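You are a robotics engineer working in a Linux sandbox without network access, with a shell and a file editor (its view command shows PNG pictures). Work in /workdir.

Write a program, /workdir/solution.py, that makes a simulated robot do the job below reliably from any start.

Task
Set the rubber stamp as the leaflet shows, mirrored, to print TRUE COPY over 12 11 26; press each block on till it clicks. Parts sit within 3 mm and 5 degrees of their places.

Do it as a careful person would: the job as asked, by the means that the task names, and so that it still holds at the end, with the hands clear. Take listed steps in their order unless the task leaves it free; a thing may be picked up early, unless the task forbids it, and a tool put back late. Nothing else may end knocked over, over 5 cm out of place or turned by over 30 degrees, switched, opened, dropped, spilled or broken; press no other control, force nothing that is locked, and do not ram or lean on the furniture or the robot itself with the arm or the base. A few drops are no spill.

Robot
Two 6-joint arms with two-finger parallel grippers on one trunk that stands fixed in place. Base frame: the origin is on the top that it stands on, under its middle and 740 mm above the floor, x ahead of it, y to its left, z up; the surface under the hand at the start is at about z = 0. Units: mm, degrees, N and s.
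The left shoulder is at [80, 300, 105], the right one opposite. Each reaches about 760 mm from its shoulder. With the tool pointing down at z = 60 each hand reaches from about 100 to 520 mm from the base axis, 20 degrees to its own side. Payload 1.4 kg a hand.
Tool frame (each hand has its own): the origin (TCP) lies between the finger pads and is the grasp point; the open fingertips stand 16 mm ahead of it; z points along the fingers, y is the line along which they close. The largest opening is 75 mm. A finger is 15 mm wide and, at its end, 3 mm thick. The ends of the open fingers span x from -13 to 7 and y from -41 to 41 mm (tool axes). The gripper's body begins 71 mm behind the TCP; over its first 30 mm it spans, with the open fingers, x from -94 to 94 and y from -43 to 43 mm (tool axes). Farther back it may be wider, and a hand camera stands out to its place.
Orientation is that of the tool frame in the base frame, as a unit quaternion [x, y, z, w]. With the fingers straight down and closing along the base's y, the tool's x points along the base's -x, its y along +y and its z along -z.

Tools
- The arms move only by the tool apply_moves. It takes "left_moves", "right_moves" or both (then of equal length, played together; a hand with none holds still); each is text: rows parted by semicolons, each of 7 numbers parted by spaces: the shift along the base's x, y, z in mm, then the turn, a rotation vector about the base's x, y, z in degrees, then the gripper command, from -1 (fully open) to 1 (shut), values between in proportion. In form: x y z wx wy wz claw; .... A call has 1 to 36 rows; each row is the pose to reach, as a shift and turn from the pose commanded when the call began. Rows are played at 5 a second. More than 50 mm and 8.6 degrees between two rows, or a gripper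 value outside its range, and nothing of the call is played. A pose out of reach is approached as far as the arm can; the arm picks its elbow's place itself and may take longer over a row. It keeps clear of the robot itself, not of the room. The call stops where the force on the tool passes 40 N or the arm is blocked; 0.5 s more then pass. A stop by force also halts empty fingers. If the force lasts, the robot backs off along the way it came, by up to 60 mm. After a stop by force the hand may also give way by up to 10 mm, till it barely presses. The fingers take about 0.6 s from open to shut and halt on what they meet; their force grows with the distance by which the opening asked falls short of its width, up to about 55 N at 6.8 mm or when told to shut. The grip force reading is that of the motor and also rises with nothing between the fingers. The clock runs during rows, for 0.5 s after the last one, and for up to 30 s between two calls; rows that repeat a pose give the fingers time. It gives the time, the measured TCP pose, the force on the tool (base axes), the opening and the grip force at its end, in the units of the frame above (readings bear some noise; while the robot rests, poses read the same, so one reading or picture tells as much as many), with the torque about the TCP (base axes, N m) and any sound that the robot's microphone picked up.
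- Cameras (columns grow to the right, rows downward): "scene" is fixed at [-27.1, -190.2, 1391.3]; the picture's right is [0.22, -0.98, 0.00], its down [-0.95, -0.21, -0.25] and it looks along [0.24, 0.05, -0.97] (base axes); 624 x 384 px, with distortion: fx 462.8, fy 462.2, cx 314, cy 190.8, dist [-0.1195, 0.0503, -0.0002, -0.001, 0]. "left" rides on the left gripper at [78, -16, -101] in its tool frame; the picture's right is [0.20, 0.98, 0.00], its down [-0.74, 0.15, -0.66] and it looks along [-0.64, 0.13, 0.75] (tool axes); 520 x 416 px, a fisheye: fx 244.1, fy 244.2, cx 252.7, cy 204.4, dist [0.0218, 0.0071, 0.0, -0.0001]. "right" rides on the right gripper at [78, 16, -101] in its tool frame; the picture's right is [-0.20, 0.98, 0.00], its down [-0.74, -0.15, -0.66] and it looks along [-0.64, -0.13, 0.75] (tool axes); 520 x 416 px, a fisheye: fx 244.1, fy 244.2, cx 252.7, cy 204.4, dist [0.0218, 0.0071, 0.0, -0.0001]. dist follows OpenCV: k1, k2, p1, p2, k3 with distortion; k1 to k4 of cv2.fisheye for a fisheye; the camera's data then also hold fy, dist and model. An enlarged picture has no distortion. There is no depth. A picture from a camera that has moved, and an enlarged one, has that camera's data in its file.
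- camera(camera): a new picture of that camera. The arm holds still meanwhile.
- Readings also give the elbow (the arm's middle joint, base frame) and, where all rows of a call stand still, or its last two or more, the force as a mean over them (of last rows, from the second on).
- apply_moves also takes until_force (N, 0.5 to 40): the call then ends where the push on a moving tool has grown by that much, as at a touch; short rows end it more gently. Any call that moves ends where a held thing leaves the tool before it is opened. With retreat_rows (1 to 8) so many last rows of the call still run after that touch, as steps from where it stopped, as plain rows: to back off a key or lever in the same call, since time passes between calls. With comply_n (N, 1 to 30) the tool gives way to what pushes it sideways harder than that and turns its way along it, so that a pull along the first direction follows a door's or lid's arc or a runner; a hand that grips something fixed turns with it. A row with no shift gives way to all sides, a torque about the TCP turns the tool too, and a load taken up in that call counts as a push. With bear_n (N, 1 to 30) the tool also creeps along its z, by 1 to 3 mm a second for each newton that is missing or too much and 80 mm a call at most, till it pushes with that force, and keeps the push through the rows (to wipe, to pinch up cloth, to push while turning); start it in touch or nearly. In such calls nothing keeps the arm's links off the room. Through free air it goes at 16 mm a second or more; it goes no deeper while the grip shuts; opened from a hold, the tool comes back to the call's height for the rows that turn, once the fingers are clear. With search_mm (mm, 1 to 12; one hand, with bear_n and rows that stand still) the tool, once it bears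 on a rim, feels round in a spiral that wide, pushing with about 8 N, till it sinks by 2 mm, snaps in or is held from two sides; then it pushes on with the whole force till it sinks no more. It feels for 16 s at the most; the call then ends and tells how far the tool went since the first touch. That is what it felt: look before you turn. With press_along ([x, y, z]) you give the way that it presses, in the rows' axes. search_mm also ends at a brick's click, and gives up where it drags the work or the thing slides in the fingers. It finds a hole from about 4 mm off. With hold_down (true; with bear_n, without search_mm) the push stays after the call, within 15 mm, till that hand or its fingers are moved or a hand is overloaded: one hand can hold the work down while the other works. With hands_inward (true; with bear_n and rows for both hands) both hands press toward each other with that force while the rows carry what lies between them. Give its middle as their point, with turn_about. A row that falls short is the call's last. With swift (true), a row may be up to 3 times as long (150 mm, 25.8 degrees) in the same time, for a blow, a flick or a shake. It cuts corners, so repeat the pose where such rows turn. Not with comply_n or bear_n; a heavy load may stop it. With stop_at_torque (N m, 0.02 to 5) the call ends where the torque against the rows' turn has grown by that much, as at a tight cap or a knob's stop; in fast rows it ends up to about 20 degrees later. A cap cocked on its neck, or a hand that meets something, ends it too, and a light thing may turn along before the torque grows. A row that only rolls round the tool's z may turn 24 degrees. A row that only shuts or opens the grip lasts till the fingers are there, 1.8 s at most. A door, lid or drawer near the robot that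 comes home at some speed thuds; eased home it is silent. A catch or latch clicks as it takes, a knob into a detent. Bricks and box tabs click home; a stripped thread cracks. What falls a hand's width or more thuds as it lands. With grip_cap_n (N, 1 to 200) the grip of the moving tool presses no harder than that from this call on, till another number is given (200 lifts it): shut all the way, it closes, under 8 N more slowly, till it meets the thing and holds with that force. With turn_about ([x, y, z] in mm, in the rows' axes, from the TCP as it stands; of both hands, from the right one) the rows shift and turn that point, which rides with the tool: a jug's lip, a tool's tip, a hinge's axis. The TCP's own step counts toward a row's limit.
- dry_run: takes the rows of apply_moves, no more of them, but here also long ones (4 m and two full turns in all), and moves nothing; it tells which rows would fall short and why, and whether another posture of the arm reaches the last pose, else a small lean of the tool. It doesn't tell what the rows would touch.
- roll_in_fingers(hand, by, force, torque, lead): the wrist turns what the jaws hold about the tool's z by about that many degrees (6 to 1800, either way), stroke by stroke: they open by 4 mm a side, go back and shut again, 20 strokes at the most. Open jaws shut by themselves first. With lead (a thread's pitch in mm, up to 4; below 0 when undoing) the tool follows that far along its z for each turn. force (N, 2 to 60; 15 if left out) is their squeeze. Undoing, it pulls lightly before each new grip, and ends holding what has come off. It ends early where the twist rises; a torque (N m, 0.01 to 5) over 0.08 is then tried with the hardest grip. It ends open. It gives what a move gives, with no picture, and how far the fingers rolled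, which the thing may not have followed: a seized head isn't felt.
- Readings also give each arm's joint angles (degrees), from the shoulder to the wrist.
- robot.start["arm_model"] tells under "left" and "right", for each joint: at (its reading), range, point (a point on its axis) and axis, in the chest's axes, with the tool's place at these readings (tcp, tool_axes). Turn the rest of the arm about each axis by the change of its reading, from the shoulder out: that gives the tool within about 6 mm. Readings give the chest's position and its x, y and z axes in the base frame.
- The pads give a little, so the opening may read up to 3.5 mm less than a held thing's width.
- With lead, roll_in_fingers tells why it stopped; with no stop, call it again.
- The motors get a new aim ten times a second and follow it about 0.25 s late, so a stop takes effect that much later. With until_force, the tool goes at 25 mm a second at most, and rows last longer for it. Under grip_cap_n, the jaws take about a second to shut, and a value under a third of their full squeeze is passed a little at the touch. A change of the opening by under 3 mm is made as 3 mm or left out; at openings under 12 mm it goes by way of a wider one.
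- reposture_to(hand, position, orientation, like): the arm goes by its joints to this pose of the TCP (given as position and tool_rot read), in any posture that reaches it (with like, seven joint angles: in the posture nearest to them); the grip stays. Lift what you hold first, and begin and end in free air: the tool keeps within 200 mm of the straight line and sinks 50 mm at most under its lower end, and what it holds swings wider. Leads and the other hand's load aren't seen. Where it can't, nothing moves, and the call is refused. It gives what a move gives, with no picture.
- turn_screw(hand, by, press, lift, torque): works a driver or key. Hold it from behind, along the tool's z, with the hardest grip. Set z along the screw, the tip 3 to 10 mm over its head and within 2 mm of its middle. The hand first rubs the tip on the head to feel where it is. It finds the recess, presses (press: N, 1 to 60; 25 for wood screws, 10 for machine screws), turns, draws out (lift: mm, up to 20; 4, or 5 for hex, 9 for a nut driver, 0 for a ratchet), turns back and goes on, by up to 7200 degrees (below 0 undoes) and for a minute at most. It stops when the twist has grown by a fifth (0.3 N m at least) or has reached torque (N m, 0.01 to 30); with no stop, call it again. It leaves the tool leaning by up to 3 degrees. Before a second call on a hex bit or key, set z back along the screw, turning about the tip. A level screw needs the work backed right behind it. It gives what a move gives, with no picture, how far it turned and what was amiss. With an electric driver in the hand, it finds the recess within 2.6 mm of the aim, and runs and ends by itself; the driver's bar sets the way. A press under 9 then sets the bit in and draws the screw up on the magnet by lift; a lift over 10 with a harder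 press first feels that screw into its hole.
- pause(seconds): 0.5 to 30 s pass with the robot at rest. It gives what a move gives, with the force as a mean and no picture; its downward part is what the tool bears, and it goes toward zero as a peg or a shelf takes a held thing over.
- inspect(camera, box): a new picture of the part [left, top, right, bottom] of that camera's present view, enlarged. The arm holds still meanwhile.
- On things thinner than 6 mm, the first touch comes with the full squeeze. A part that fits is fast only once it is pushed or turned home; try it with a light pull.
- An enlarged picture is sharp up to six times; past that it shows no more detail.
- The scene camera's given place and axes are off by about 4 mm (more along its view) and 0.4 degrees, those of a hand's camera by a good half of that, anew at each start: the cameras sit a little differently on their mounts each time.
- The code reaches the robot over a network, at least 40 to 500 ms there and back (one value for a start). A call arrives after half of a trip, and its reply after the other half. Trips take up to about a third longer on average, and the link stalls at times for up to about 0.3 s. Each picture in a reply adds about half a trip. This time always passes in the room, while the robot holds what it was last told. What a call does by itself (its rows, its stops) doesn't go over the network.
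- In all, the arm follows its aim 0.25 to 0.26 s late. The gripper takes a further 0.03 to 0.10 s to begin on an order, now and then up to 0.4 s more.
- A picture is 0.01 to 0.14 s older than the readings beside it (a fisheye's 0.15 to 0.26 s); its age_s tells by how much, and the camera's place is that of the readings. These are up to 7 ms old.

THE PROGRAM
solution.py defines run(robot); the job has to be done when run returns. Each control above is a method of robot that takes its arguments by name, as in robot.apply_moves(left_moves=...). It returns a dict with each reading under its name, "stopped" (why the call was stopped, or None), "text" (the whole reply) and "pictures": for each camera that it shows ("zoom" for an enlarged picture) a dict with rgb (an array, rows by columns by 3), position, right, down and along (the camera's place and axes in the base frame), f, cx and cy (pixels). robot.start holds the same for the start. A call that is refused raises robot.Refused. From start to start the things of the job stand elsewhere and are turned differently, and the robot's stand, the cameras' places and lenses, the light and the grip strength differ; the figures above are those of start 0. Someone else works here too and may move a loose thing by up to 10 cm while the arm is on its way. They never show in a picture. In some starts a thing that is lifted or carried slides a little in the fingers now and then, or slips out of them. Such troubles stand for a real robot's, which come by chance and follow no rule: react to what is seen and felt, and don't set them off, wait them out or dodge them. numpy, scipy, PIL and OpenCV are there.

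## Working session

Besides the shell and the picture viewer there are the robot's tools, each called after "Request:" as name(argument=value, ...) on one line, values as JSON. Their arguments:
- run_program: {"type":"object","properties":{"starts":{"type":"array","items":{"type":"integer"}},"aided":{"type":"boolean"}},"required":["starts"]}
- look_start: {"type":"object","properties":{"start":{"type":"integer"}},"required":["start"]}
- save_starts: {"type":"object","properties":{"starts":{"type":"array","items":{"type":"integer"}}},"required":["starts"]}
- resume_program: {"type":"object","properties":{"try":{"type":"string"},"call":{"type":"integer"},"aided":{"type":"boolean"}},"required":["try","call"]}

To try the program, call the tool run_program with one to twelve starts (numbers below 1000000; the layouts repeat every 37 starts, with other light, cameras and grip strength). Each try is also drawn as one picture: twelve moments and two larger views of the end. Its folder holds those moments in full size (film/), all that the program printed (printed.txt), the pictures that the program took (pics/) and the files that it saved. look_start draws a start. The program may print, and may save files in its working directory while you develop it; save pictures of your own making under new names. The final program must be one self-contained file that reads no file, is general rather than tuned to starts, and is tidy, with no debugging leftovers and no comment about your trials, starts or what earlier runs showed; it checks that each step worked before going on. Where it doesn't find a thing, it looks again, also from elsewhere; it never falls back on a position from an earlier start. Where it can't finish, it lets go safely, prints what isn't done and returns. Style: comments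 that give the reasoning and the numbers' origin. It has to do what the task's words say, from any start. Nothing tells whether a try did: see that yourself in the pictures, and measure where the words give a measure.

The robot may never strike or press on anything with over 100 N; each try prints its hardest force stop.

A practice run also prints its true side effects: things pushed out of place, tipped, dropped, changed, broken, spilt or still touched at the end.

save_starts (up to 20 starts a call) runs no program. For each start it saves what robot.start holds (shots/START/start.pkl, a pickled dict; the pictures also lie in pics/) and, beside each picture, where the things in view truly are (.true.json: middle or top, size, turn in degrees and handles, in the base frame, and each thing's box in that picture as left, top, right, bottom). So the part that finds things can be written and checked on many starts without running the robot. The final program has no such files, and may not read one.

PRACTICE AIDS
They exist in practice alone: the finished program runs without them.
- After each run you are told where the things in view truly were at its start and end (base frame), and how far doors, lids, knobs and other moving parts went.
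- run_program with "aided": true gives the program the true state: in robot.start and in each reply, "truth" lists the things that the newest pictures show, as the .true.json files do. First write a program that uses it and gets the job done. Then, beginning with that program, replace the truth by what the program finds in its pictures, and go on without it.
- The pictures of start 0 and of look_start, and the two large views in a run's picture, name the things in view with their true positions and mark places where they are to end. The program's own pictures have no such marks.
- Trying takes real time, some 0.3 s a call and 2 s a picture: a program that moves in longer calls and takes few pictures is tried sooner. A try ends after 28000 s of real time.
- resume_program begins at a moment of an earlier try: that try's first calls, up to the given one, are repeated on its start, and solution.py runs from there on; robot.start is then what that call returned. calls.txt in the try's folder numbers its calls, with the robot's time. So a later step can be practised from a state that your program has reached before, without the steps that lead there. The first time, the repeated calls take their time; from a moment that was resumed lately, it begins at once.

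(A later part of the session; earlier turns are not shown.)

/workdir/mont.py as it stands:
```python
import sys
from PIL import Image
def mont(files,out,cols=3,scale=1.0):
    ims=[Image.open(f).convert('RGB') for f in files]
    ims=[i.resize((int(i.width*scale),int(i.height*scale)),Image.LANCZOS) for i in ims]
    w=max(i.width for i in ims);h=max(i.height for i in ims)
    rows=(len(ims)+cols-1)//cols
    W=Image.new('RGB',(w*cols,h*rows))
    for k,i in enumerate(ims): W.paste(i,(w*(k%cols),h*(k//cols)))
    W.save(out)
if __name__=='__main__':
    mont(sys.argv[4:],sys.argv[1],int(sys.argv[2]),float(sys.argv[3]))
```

View /tmp/m.png

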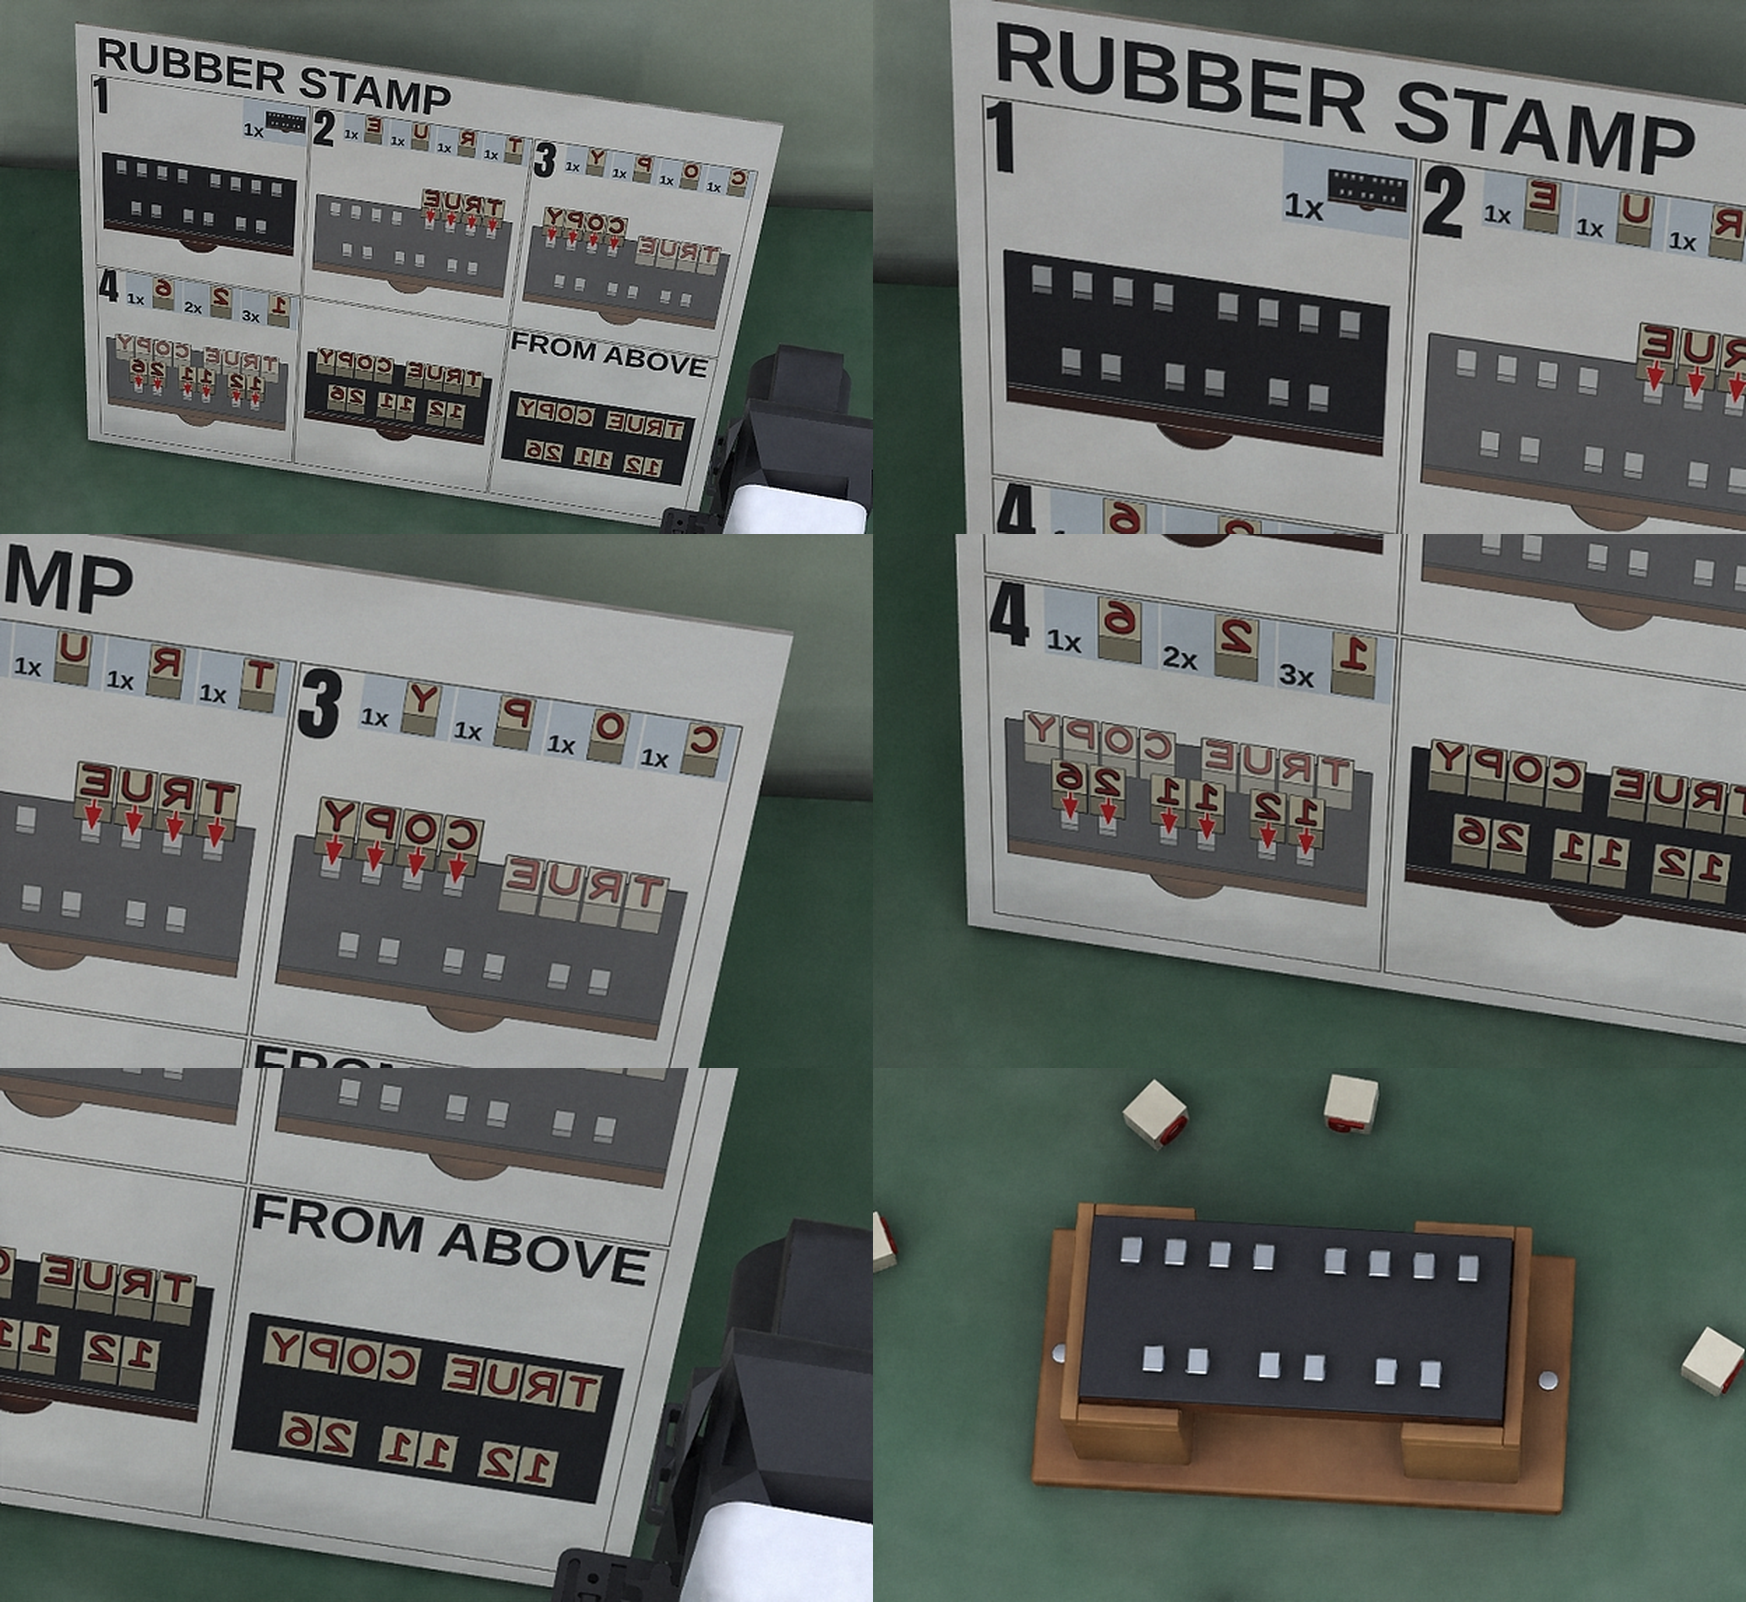

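View /tmp/m2.png

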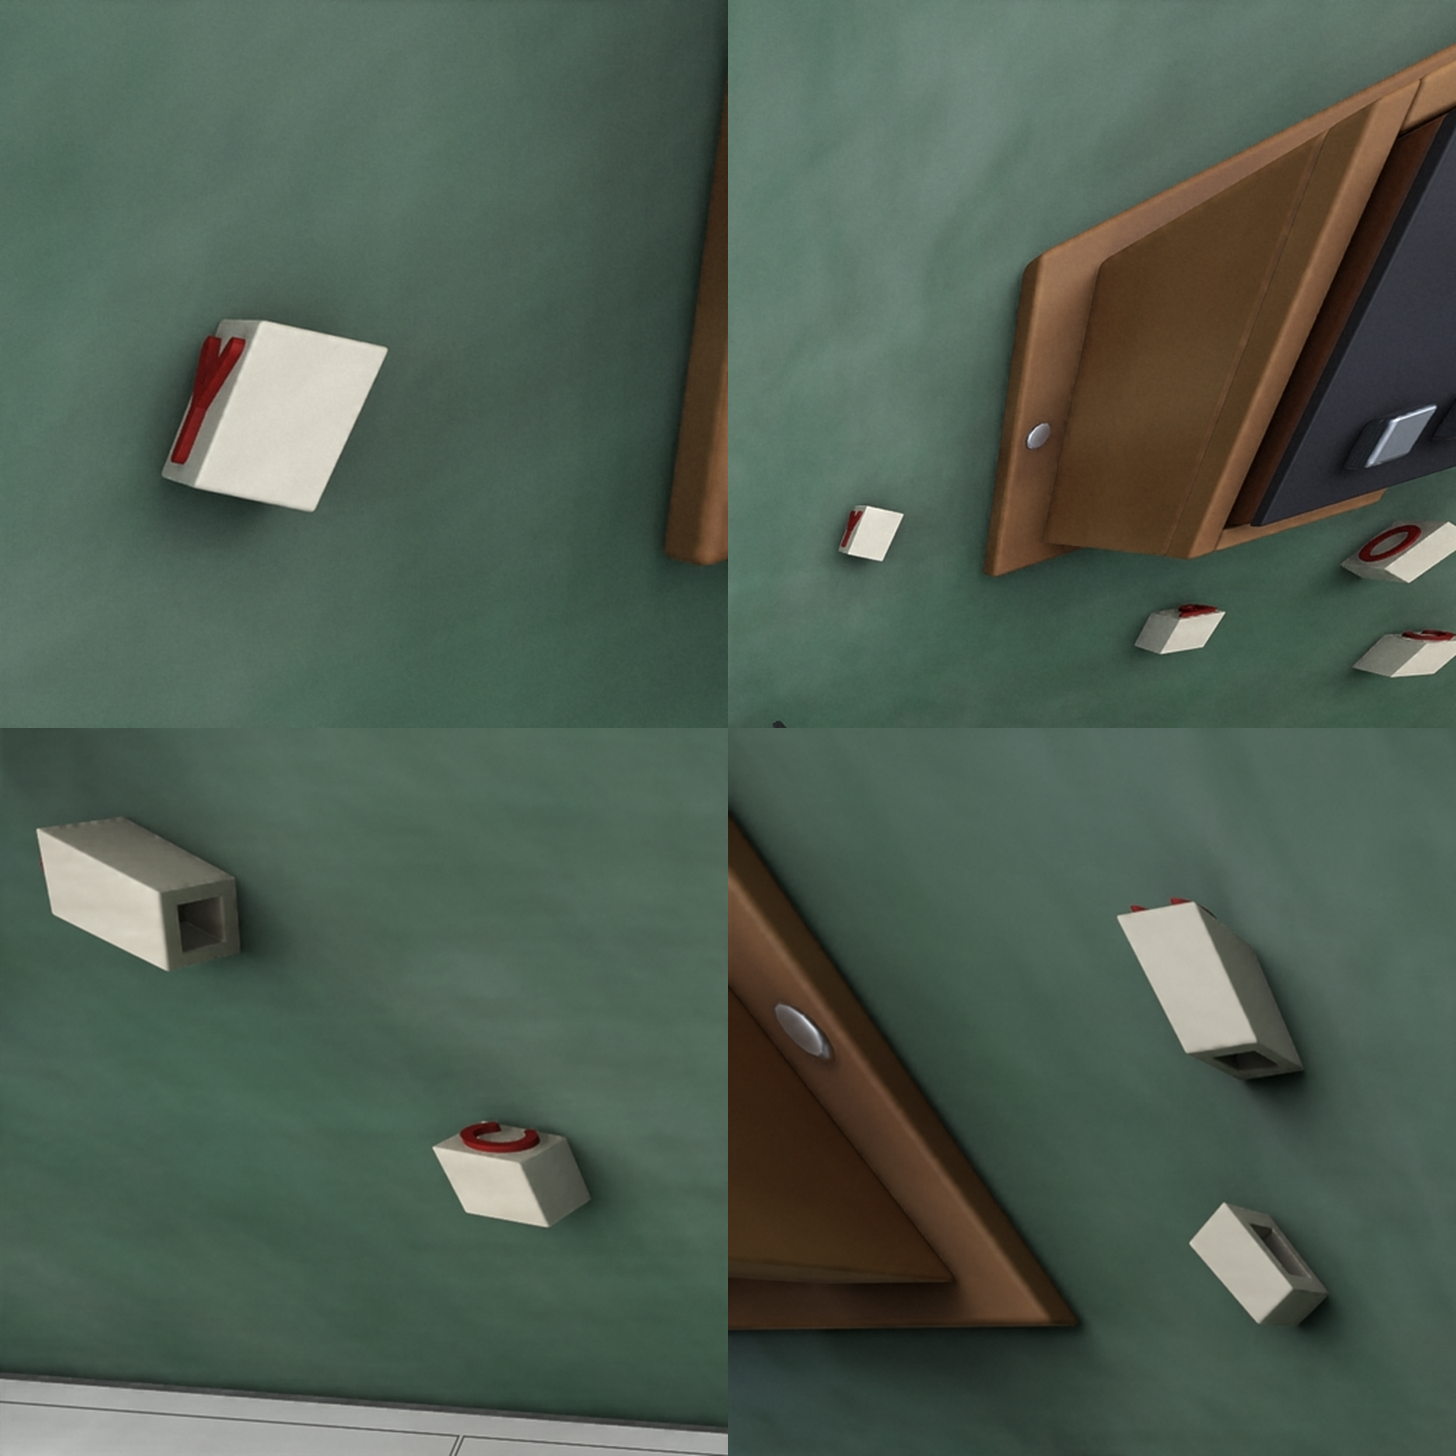

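```bash
cd /workdir; cat > solution.py <<'E'
import pickle, time, numpy as np
from scipy.spatial.transform import Rotation as Ro
def run(robot):
    def show(r,tag):
        print(tag, r['time'], r['right_position'], np.round((Ro.from_quat(r['right_tool_rot'])*Ro.from_quat([0,1,0,0]).inv()).as_rotvec(degrees=True),1), r['right_wrist_force'], r['right_width'], r['right_joint angles'], list(r['pictures']), r['stopped'])
    t=time.time()
    r=robot.apply_moves(right_moves='0 0 0 0 0 0 -1')
    print(time.time()-t); print(r['text']); print(r.keys()); print(r.get('truth'))
    show(r,'still')
    r=robot.inspect(camera='scene', box=[130,40,230,150])
    for k in range(6):
        t=time.time()
        r=robot.apply_moves(right_moves='1 0 0 0 0 0 -1'); show(r,'x+1'); print(time.time()-t)
    for k in range(6):
        r=robot.apply_moves(right_moves='-1 0 0 0 0 0 -1'); show(r,'x-1')
    for k in range(4):
        r=robot.apply_moves(right_moves='0 1 0 0 0 0 -1'); show(r,'y+1')
    for k in range(4):
        r=robot.apply_moves(right_moves='0 -1 0 0 0 0 -1'); show(r,'y-1')
    r=robot.apply_moves(right_moves='0 0 0 0 0 0 0.5'); show(r,'grip')
    r=robot.apply_moves(right_moves='0 0 0 0 0 0 1;0 0 0 0 0 0 1'); show(r,'grip')
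    t=time.time()
    r=robot.inspect(camera='right', box=[200,100,330,230]); print(time.time()-t)
    print(robot.dry_run(right_moves='0 0 0 0 60 0 1'))
    print(robot.dry_run(right_moves='0 0 0 0 -60 0 1'))
    print(robot.pause(seconds=0.5)['text'])
E
```

```text
(no output)
```

Request:
run_program(starts=[0])

```text
start 0: the program ran to its end; ended at 22 s after 28 calls; force stops 0; side effects: none; picture: runs/003_start0/film.png
truly, at the start (base frame, mm): letter t block middle [208.0, -40.0, 7.0], turned 112.0 degrees; letter r block middle [172.0, -115.0, 7.0], turned 178.0 degrees; letter u block middle [95.0, 25.0, 7.0], turned -85.0 degrees; letter e block middle [322.0, -429.0, 7.0], turned -53.0 degrees; letter c block middle [452.0, 74.0, 7.0], turned 176.0 degrees; letter o block middle [400.0, 30.0, 7.0], turned -119.0 degrees; letter p block middle [420.0, -42.0, 7.0], turned -179.0 degrees; letter y block middle [351.0, -199.0, 7.0], turned -111.0 degrees; figure one block middle [215.0, -364.0, 7.0], turned 7.0 degrees; figure two block middle [278.0, 139.0, 7.0], turned -166.0 degrees; figure one block middle [154.0, -238.0, 7.0], turned 32.0 degrees; figure one block middle [496.0, -113.0, 7.0], turned 75.0 degrees; figure two block middle [325.0, 125.0, 7.0], turned -55.0 degrees; figure six block middle [297.0, 207.0, 7.0], turned -173.0 degrees; stamp mount middle [314.0, -49.0, 51.0], turned -81.0 degrees; leaflet middle [640.0, -40.0, 133.0], turned -87.0 degrees
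truly, at the end (base frame, mm): letter t block middle [208.0, -40.0, 7.0], turned 112.0 degrees; letter r block middle [172.0, -115.0, 7.0], turned 178.0 degrees; letter u block middle [95.0, 25.0, 7.0], turned -85.0 degrees; letter e block middle [322.0, -429.0, 7.0], turned -53.0 degrees; letter c block middle [452.0, 74.0, 7.0], turned 176.0 degrees; letter o block middle [400.0, 30.0, 7.0], turned -119.0 degrees; letter p block middle [420.0, -42.0, 7.0], turned -179.0 degrees; letter y block middle [351.0, -199.0, 7.0], turned -111.0 degrees; figure one block middle [215.0, -364.0, 7.0], turned 7.0 degrees; figure two block middle [278.0, 139.0, 7.0], turned -166.0 degrees; figure one block middle [154.0, -238.0, 7.0], turned 32.0 degrees; figure one block middle [496.0, -113.0, 7.0], turned 75.0 degrees; figure two block middle [325.0, 125.0, 7.0], turned -55.0 degrees; figure six block middle [297.0, 207.0, 7.0], turned -173.0 degrees; stamp mount middle [314.0, -49.0, 51.0], turned -81.0 degrees; leaflet middle [640.0, -40.0, 133.0], turned -87.0 degrees
2, -0.1] 75.1 [0.5, 26.7, 0.0, 73.4, 81.3, 89.3, 0.6] [] None
y+1 12.2 [400.4, -293.7, 117.9] [0.7 1.4 0. ] [0.4, 0.1, 1.3] 75.1 [0.6, 26.7, 0.0, 73.4, 81.3, 89.3, 0.7] [] None
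y+1 13.1 [400.7, -293.2, 117.7] [0.7 1.4 0.1] [1.5, -0.1, 0.9] 75.1 [0.7, 26.7, 0.0, 73.4, 81.3, 89.3, 0.7] [] None
y+1 13.9 [400.6, -292.7, 117.6] [0.7 1.5 0. ] [3.5, -0.2, 0.4] 75.1 [0.8, 26.7, 0.0, 73.4, 81.3, 89.3, 0.8] [] None
y+1 14.7 [400.5, -292.8, 117.5] [0.7 1.5 0. ] [3.1, 0.4, 0.5] 75.1 [0.8, 26.7, 0.0, 73.4, 81.3, 89.3, 0.7] [] None
y-1 15.5 [400.5, -292.8, 117.5] [0.7 1.5 0. ] [2.7, -0.2, 0.6] 75.1 [0.8, 26.7, 0.0, 73.4, 81.3, 89.3, 0.7] [] None
y-1 16.4 [400.6, -293.1, 117.5] [0.7 1.5 0. ] [3.1, -0.4, 0.2] 75.1 [0.7, 26.7, 0.0, 73.4, 81.3, 89.3, 0.7] [] None
y-1 17.2 [400.3, -293.7, 117.4] [ 0.7  1.5 -0.1] [2.9, 0.5, 1.4] 75.1 [0.6, 26.7, 0.0, 73.5, 81.3, 89.3, 0.7] [] None
y-1 18.0 [400.3, -294.5, 117.4] [ 0.7  1.5 -0.2] [2.2, -0.6, 0.8] 75.1 [0.5, 26.8, 0.0, 73.5, 81.3, 89.3, 0.7] [] None
grip 19.2 [398.8, -294.7, 116.2] [ 0.7  1.8 -0.2] [2.2, -0.2, 0.7] 19.0 [0.5, 26.7, 0.0, 73.9, 81.2, 89.3, 0.7] [] None
grip 20.4 [398.7, -294.6, 116.1] [ 0.7  1.8 -0.2] [1.4, 0.4, 0.0] 0.0 [0.5, 26.7, 0.0, 73.9, 81.3, 89.3, 0.7] [] None
0.9825751781463623
{'stopped': None, 'text': 'right hand would fall short: row 1 (row 1: joint 4 at its end (1 is at the shoulder); short by 2.0 mm and 54.0 degrees; no clear posture reaches the last pose from here)', 'right hand would fall short': 'row 1 (row 1: joint 4 at its end (1 is at the shoulder); short by 2.0 mm and 54.0 degrees; no clear posture reaches the last pose from here)', 'pictures': {}}
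{'stopped': None, 'text': 'every row is in reach', 'every row is in reach': '', 'pictures': {}}
time: 22.0
left_position: [397.2, 295.0, 114.6]
left_tool_rot: [-0.001, 1.0, -0.004, -0.005]
left_wrist_force: [0.3, 0.0, 0.2]
left_mean force: [0.2, -0.07, -0.23]
left_ft_torque: [0.02, -0.01, -0.02]
left_width: 75.1
left_finger_force: 0.0
left_joint angles: [0.6, 25.0, 0.0, 76.5, 79.1, 89.5, 0.7]
left_elbow: [192.0, 298.9, 344.1]
right_position: [398.7, -294.6, 116.1]
right_tool_rot: [0.002, 1.0, 0.006, -0.016]
right_wrist_force: [1.8, 0.5, 0.5]
right_mean force: [1.97, 0.25, 0.34]
right_ft_torque: [-0.01, 0.01, -0.03]
right_width: 0.0
right_finger_force: 39.8
right_joint angles: [0.5, 26.7, 0.0, 73.9, 81.3, 89.3, 0.7]
right_elbow: [198.9, -298.9, 341.2]
chest position: [-0.1, 0.2, 105.1]
chest axes: [[1.0, 0.0, 0.0], [0.0, 1.0, 0.0], [0.0, 0.0, 1.0]]
```

```bash
cd /workdir; cut -c1-600 runs/003_start0/printed.txt | head -60; ls runs/003_start0/pics; python3 mont.py /tmp/m.png 2 1.4 runs/003_start0/pics/*zoom*.png runs/003_start0/film/11*.png
```

```text
1.0554096698760986
time: 1.3
left_position: [397.2, 295.0, 114.6]
left_tool_rot: [-0.001, 1.0, -0.004, -0.005]
left_wrist_force: [0.3, 0.5, -0.8]
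left_mean force: [0.06, -0.06, 0.15]
left_ft_torque: [0.01, -0.01, 0.01]
left_width: 75.1
left_finger_force: 0.2
left_joint angles: [0.6, 25.0, 0.0, 76.5, 79.1, 89.5, 0.7]
left_elbow: [192.0, 298.9, 344.1]
right_position: [397.6, -294.2, 119.3]
right_tool_rot: [0.001, 1.0, 0.006, -0.011]
right_wrist_force: [0.0, -0.5, 0.5]
right_mean force: [-0.07, 0.18, -0.13]
right_ft_torque: [0.01, 0.0, -0.03]
right_width: 75.1
right_finger_force: 0.0
right_joint angles: [0.6, 25.9, 0.0, 74.2, 81.2, 89.3, 0.6]
right_elbow: [195.0, -299.0, 342.1]
right joints allow a turn about the tool's z of: [120.0, -120.0]
chest position: [-0.1, 0.2, 105.1]
chest axes: [[1.0, 0.0, 0.0], [0.0, 1.0, 0.0], [0.0, 0.0, 1.0]]
dict_keys(['stopped', 'text', 'time', 'left_position', 'left_tool_rot', 'left_wrist_force', 'left_mean force', 'left_ft_torque', 'left_width', 'left_finger_force', 'left_joint angles', 'left_elbow', 'right_position', 'right_tool_rot', 'right_wrist_force', 'right_mean force', 'right_ft_torque', 'right_width', 'right_finger_force', 'right_joint angles', 'right_elbow', "right joints allow a turn about the tool's z of", 'chest position', 'chest axes', 'pictures'])
None
still 1.3 [397.6, -294.2, 119.3] [ 0.7  1.3 -0.1] [0.0, -0.5, 0.5] 75.1 [0.6, 25.9, 0.0, 74.2, 81.2, 89.3, 0.6] [] None
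x+1 2.3 [397.5, -293.7, 119.3] [0.7 1.3 0. ] [-1.6, 0.1, -1.4] 75.1 [0.6, 25.9, 0.0, 74.2, 81.2, 89.3, 0.7] [] None
0.7269494533538818
x+1 3.2 [397.8, -293.4, 119.6] [0.7 1.3 0. ] [-3.4, -0.1, -1.0] 75.1 [0.7, 25.9, 0.0, 74.1, 81.2, 89.3, 0.7] [] None
0.7346236705780029
x+1 4.0 [399.3, -294.5, 120.3] [ 0.7  1.  -0.1] [-4.0, -1.1, -1.4] 75.1 [0.5, 26.0, 0.0, 73.8, 81.2, 89.3, 0.6] [] None
0.6285300254821777
x+1 4.8 [401.4, -293.7, 120.7] [0.7 0.8 0. ] [-3.2, 0.0, -1.4] 75.1 [0.6, 26.3, 0.0, 73.2, 81.3, 89.3, 0.7] [] None
0.6551697254180908
x+1 5.6 [401.5, -294.3, 120.0] [ 0.7  0.9 -0.1] [-2.9, 0.0, -2.2] 75.1 [0.6, 26.5, 0.0, 73.1, 81.2, 89.3, 0.6] [] None
0.681734561920166
x+1 6.5 [403.3, -294.3, 119.9] [ 0.7  0.8 -0.1] [-2.5, 0.0, -1.0] 75.1 [0.5, 26.8, 0.0, 72.7, 81.3, 89.3, 0.6] [] None
0.9951527118682861
x-1 7.3 [403.6, -294.8, 120.1] [ 0.7  0.7 -0.2] [1.2, 0.7, -0.3] 75.1 [0.5, 26.7, 0.0, 72.7, 81.3, 89.3, 0.6] [] None
x-1 8.1 [403.6, -294.3, 120.1] [ 0.7  0.7 -0.1] [0.8, 0.3, 1.3] 75.1 [0.5, 26.8, 0.0, 72.6, 81.3, 89.3, 0.6] [] None
x-1 8.9 [403.5, -294.3, 120.1] [ 0.7  0.7 -0.1] [0.5, 0.1, -0.3] 75.1 [0.5, 26.8, 0.0, 72.6, 81.3, 89.3, 0.6] [] None
x-1 9.8 [402.2, -294.1, 119.2] [ 0.7  1.  -0.1] [2.5, -0.9, 0.2] 75.1 [0.6, 26.7, 0.0, 73.0, 81.3, 89.3, 0.7] [] None
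x-1 10.6 [402.0, -294.1, 119.1] [ 0.7  1.1 -0.1] [0.8, 0.1, 1.6] 75.1 [0.6, 26.8, 0.0, 73.0, 81.3, 89.3, 0.6] [] None
x-1 11.4 [400.5, -294.4, 117.6] [ 0.7  1.4 -0.1] [2.5, -0.2, -0.1] 75.1 [0.5, 26.7, 0.0, 73.4, 81.3, 89.3, 0.6] [] None
y+1 12.2 [400.4, -293.7, 117.9] [0.7 1.4 0. ] [0.4, 0.1, 1.3] 75.1 [0.6, 26.7, 0.0, 73.4, 81.3, 89.3, 0.7] [] None
y+1 13.1 [400.7, -293.2, 117.7] [0.7 1.4 0.1] [1.5, -0.1, 0.9] 75.1 [0.7, 26.7, 0.0, 73.4, 81.3, 89.3, 0.7] [] None
y+1 13.9 [400.6, -292.7, 117.6] [0.7 1.5 0. ] [3.5, -0.2, 0.4] 75.1 [0.8, 26.7, 0.0, 73.4, 81.3, 89.3, 0.8] [] None
y+1 14.7 [400.5, -292.8, 117.5] [0.7 1.5 0. ] [3.1, 0.4, 0.5] 75.1 [0.8, 26.7, 0.0, 73.4, 81.3, 89.3, 0.7] [] None
y-1 15.5 [400.5, -292.8, 117.5] [0.7 1.5 0. ] [2.7, -0.2, 0.6] 75.1 [0.8, 26.7, 0.0, 73.4, 81.3, 89.3, 0.7] [] None
y-1 16.4 [400.6, -293.1, 117.5] [0.7 1.5 0. ] [3.1, -0.4, 0.2] 75.1 [0.7, 26.7, 0.0, 73.4, 81.3, 89.3, 0.7] [] None
y-1 17.2 [400.3, -293.7, 117.4] [ 0.7  1.5 -0.1] [2.9, 0.5, 1.4] 75.1 [0.6, 26.7, 0.0, 73.5, 81.3, 89.3, 0.7] [] None
y-1 18.0 [400.3, -294.5, 117.4] [ 0.7  1.5 -0.2] [2.2, -0.6, 0.8] 75.1 [0.5, 26.8, 0.0, 73.5, 81.3, 89.3, 0.7] [] None
grip 19.2 [398.8, -294.7, 116.2] [ 0.7  1.8 -0.2] [2.2, -0.2, 0.7] 19.0 [0.5, 26.7, 0.0, 73.9, 81.2, 89.3, 0.7] [] None
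grip 20.4 [398.7, -294.6, 116.1] [ 0.7  1.8 -0.2] [1.4, 0.4, 0.0] 0.0 [0.5, 26.7, 0.0, 73.9, 81.3, 89.3, 0.7] [] None
0.9825751781463623
{'stopped': None, 'text': 'right hand would fall short: row 1 (row 1: joint 4 at its end (1 is at the shoulder); short by 2.0 mm and 54.0 degrees; no clear posture reaches the last pose from here)', 'right hand would fall short': 'row 1 (row 1: joint 4 at its end (1 is at the shoulder); short by 2.0 mm and 54.0 degrees; no clear posture reaches the last pose from here)', 'pictures': {}}
{'stopped': None, 'text': 'every row is in reach', 'every row is in reach': '', 'pictures': {}}
time: 22.0
left_position: [397.2, 295.0, 114.6]
left_tool_rot: [-0.001, 1.0, -0.004, -0.005]
000_left.json
000_left.png
000_right.json
000_right.png
000_scene.json
000_scene.png
002_zoom.json
002_zoom.png
028_zoom.json
028_zoom.png
```

View /workdir/runs/003_start0/film.png

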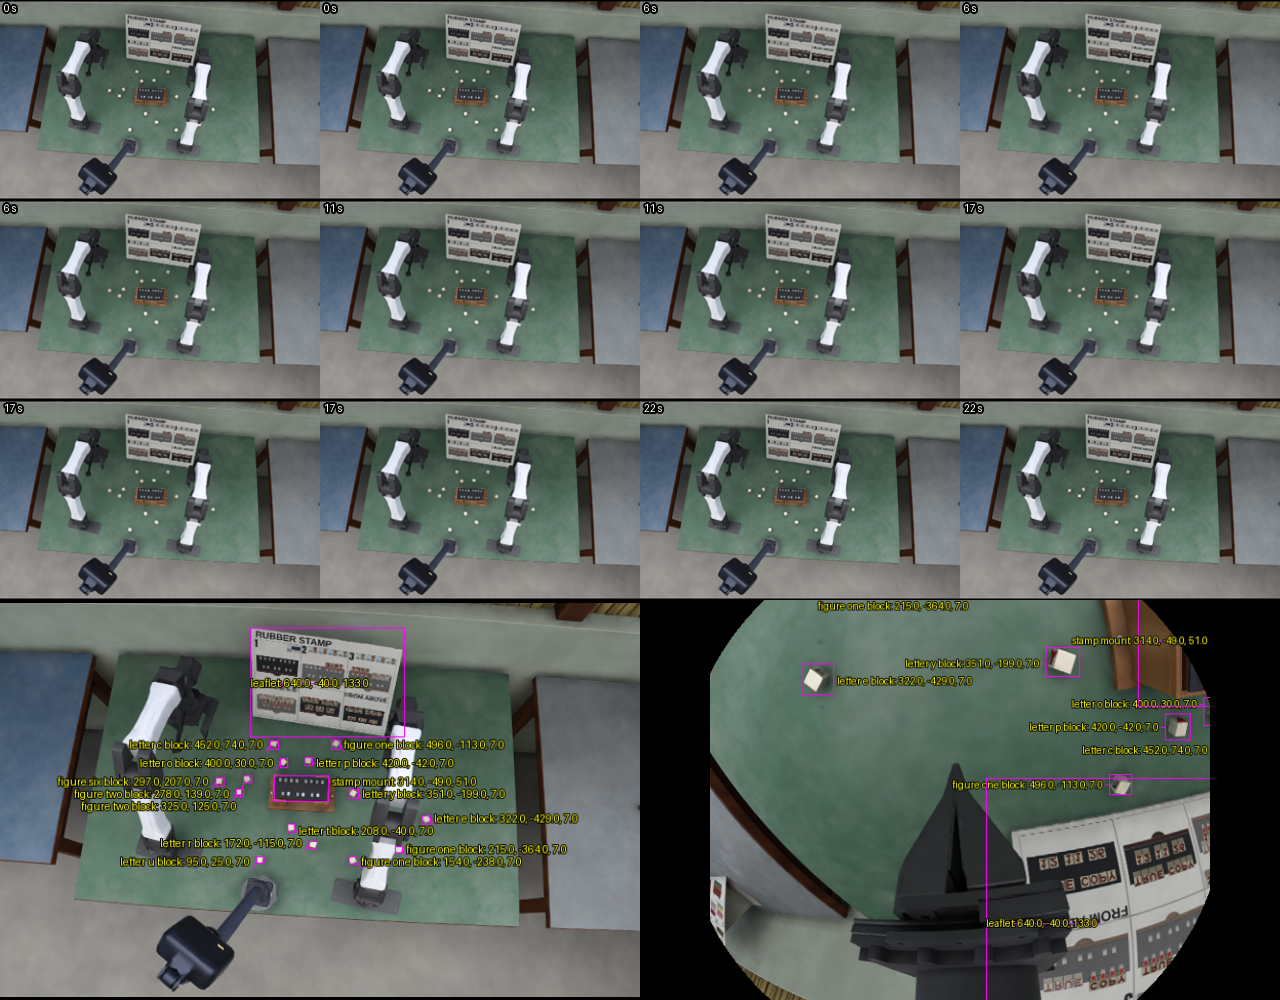

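View /tmp/m.png

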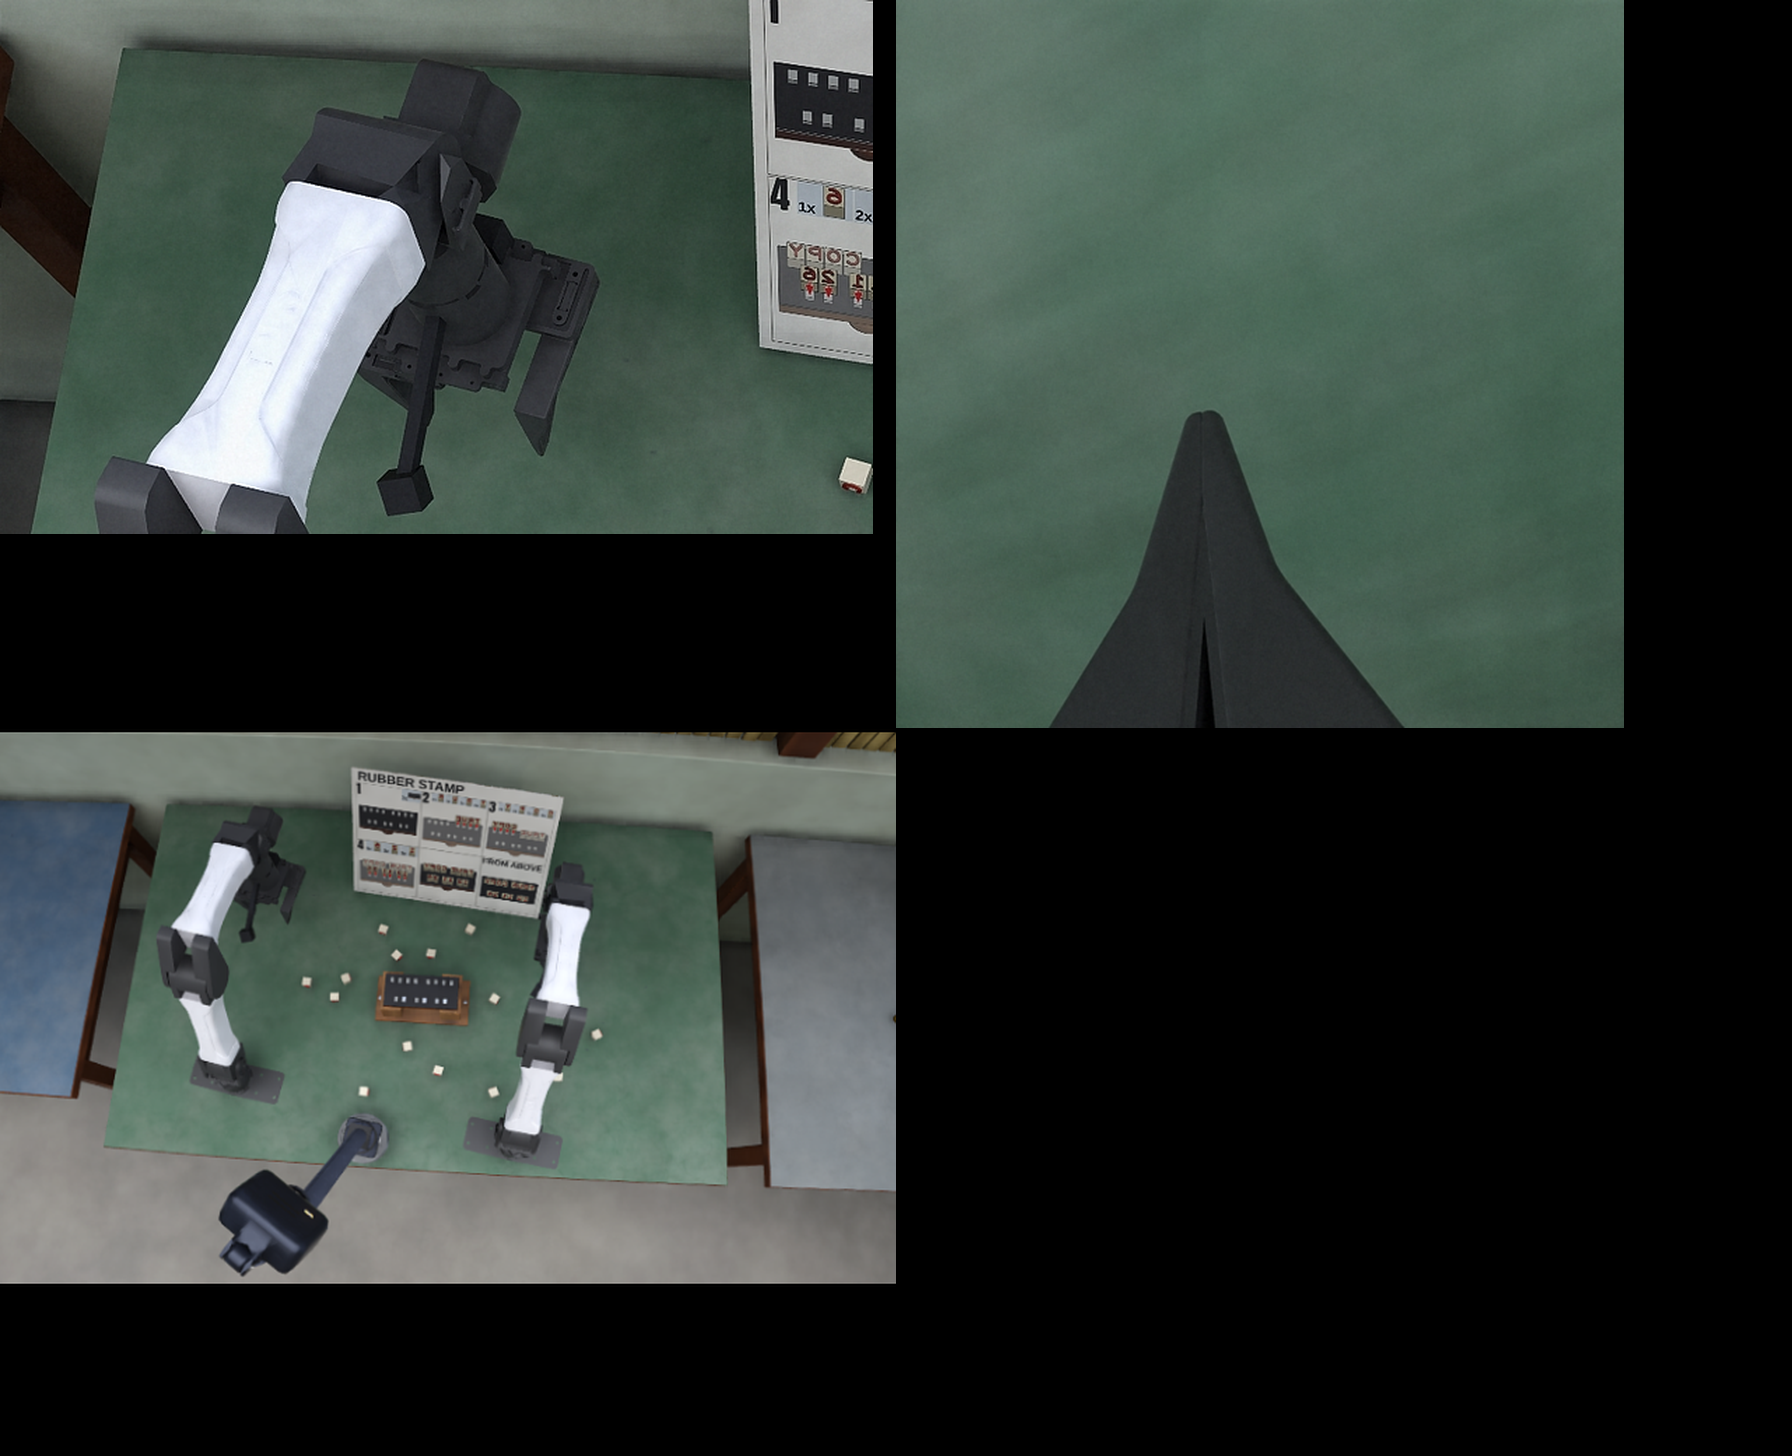

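```bash
cd /workdir; python3 - <<'E'
import json,pickle,numpy as np
np.set_printoptions(precision=1,suppress=True,linewidth=200)
from scipy.spatial.transform import Rotation as Ro
import cv2
W=np.full((3*500,4*500,3),255,np.uint8)
for s in range(12):
    st=pickle.load(open(f'shots/{s}/start.pkl','rb'))
    d=json.load(open(f'shots/{s}/pics/000_scene.true.json'))
    P=st['pictures']
    R=Ro.from_quat(st['right_tool_rot']).as_matrix()
    print(s,st['chest position'],st['left_position'],st['right_position'],P['scene']['position'],P['scene']['f'],P['right']['f'],P['right']['cx'],P['right']['cy'],P['right']['rgb'].shape,R.T@(P['right']['position']-st['right_position']),100*R.T@P['right']['along'],st['arm_model']['left']['point'][0])
    B=np.array([t['centre'] for t in d['things'] if 'block' in t['name']])
    D=np.linalg.norm(B[:,None]-B[None],axis=2)+np.eye(14)*999
    m=[t for t in d['things'] if 'mount' in t['name']][0]
    a=np.radians(m['yaw']);L=(B[:,:2]-m['centre'][:2])@np.array([[np.cos(a),-np.sin(a)],[np.sin(a),np.cos(a)]])
    dm=np.linalg.norm(np.maximum(np.abs(L)-[100,50],0),axis=1)
    print('   min pair',D.min().round(),'min to board',np.sort(dm)[:3], B[:,2].max())
    def px(p): return (int(500*(s%4)+250-p[1]*0.42),int(500*(s//4)+400-p[0]*0.42))
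    for t in d['things']:
        c=np.array(t['centre'][:2]);a=np.radians(t['yaw']);u=np.array([np.cos(a),np.sin(a)]);v=np.array([-u[1],u[0]])
        sx,sy=t['size'][:2]
        cv2.polylines(W,[np.array([px(c+u*sx/2*i+v*sy/2*j) for i,j in((1,1),(1,-1),(-1,-1),(-1,1))])],True,(0,0,0))
        cv2.line(W,px(c),px(c+u*40),(0,0,255))
    for y in(300,-300): cv2.circle(W,px((60,y)),15,(255,0,0));cv2.circle(W,px((60,y)),int(500*.42),(255,200,200))
    cv2.circle(W,px((0,0)),5,(255,0,0))
cv2.imwrite('/tmp/m.png',W)
E
```

```text
0 [-0.1, 0.2, 105.1] [397.1, 295.2, 114.6] [397.5, -294.5, 119.3] [ -27.1 -190.2 1391.3] 462.8 244.1 252.7 204.4 (416, 520, 3) [ 77.3  16.2 -99.8] [-64.1 -13.4  75.5] [60.0, 300.0, -40.9]
   min pair 49.0 min to board [47.3 53.3 53.9] 7.0
1 [0.0, -0.2, 105.1] [397.2, 294.6, 114.8] [398.0, -295.0, 119.8] [-254.9  415.3  813.6] 460.3 244.1 252.7 204.4 (416, 520, 3) [ 77.9  15.9 -99.6] [-64.3 -13.3  75.4] [60.0, 300.0, -40.9]
   min pair 43.0 min to board [33.2 34.7 37.8] 7.0
2 [-0.0, -0.1, 105.1] [395.9, 294.2, 115.3] [398.9, -294.1, 120.2] [-101.1 -123.   973. ] 410.5 244.1 252.7 204.4 (416, 520, 3) [ 77.7  16.1 -99.6] [-64.4 -13.1  75.4] [60.0, 300.0, -40.9]
   min pair 57.0 min to board [41.2 41.6 45.2] 7.0
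3 [-0.1, -0.0, 104.9] [397.9, 293.8, 115.2] [398.7, -295.3, 119.9] [-149.4 -389.   905. ] 455.2 244.1 252.7 204.4 (416, 520, 3) [ 77.7  16.3 -99.8] [-64.3 -13.2  75.5] [60.0, 300.0, -40.9]
   min pair 56.0 min to board [38.7 48.8 53.3] 7.0
4 [0.0, -0.0, 105.1] [393.4, 295.2, 115.8] [399.8, -295.1, 119.4] [-317.  -398.3  810.6] 462.8 244.1 252.7 204.4 (416, 520, 3) [ 77.8  16.3 -99.7] [-64.1 -13.5  75.5] [60.0, 300.0, -40.9]
   min pair 50.0 min to board [21.4 48.9 49. ] 7.0
5 [-0.0, -0.0, 104.9] [304.9, 294.7, 133.6] [397.4, -295.0, 120.2] [1096.8 -377.1  780.1] 462.8 244.1 252.7 204.4 (416, 520, 3) [ 77.7  16.3 -99.7] [-64.2 -13.3  75.5] [60.0, 300.0, -40.9]
   min pair 57.0 min to board [32.2 40.2 41.2] 7.0
6 [-0.1, 0.0, 105.1] [399.3, 294.8, 106.9] [398.3, -298.5, 120.0] [-201.7  434.9  926.5] 462.8 244.1 252.7 204.4 (416, 520, 3) [ 77.7  16.1 -99.6] [-64.3 -13.4  75.4] [60.0, 300.0, -40.9]
   min pair 53.0 min to board [12.5 48.7 52.2] 7.0
7 [0.1, 0.0, 105.0] [396.0, 294.7, 115.5] [399.1, -294.0, 120.2] [-295.6  306.2  865.8] 462.8 244.1 252.7 204.4 (416, 520, 3) [ 77.9  15.7 -99.9] [-64.3 -13.2  75.4] [60.0, 300.0, -40.9]
   min pair 43.0 min to board [13.4 46.1 51.1] 7.0
8 [-0.1, 0.0, 105.0] [397.8, 294.3, 117.2] [395.9, -294.4, 122.3] [-364.5 -275.3  691.3] 439.7 244.1 252.7 204.4 (416, 520, 3) [ 77.9  16.1 -99.7] [-64.3 -13.4  75.4] [60.0, 300.0, -40.9]
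   min pair 42.0 min to board [28.2 44.7 65.9] 7.0
9 [-0.0, -0.1, 104.7] [399.4, 293.9, 117.6] [397.8, -294.2, 121.0] [-307.1  344.9  673.6] 461.7 244.1 252.7 204.4 (416, 520, 3) [ 77.8  16.1 -99.8] [-64.4 -13.3  75.3] [60.0, 300.0, -40.9]
   min pair 52.0 min to board [18.  37.3 44.1] 7.0
10 [-0.0, 0.1, 105.0] [391.5, 294.9, 121.6] [306.4, -297.9, 125.9] [-472.8 -264.6  741.7] 397.2 244.1 252.7 204.4 (416, 520, 3) [ 77.8  15.8 -99.9] [-64.3 -13.1  75.5] [60.0, 300.0, -40.9]
   min pair 46.0 min to board [40.6 49.2 54.6] 7.0
11 [0.2, 0.2, 105.0] [397.5, 294.2, 119.3] [394.0, -294.1, 124.8] [  37.8   60.2 1017.6] 460.3 244.1 252.7 204.4 (416, 520, 3) [  77.7   16.  -100.1] [-64.2 -13.3  75.5] [60.0, 300.0, -40.9]
   min pair 45.0 min to board [29.7 31.5 40.3] 7.0
```

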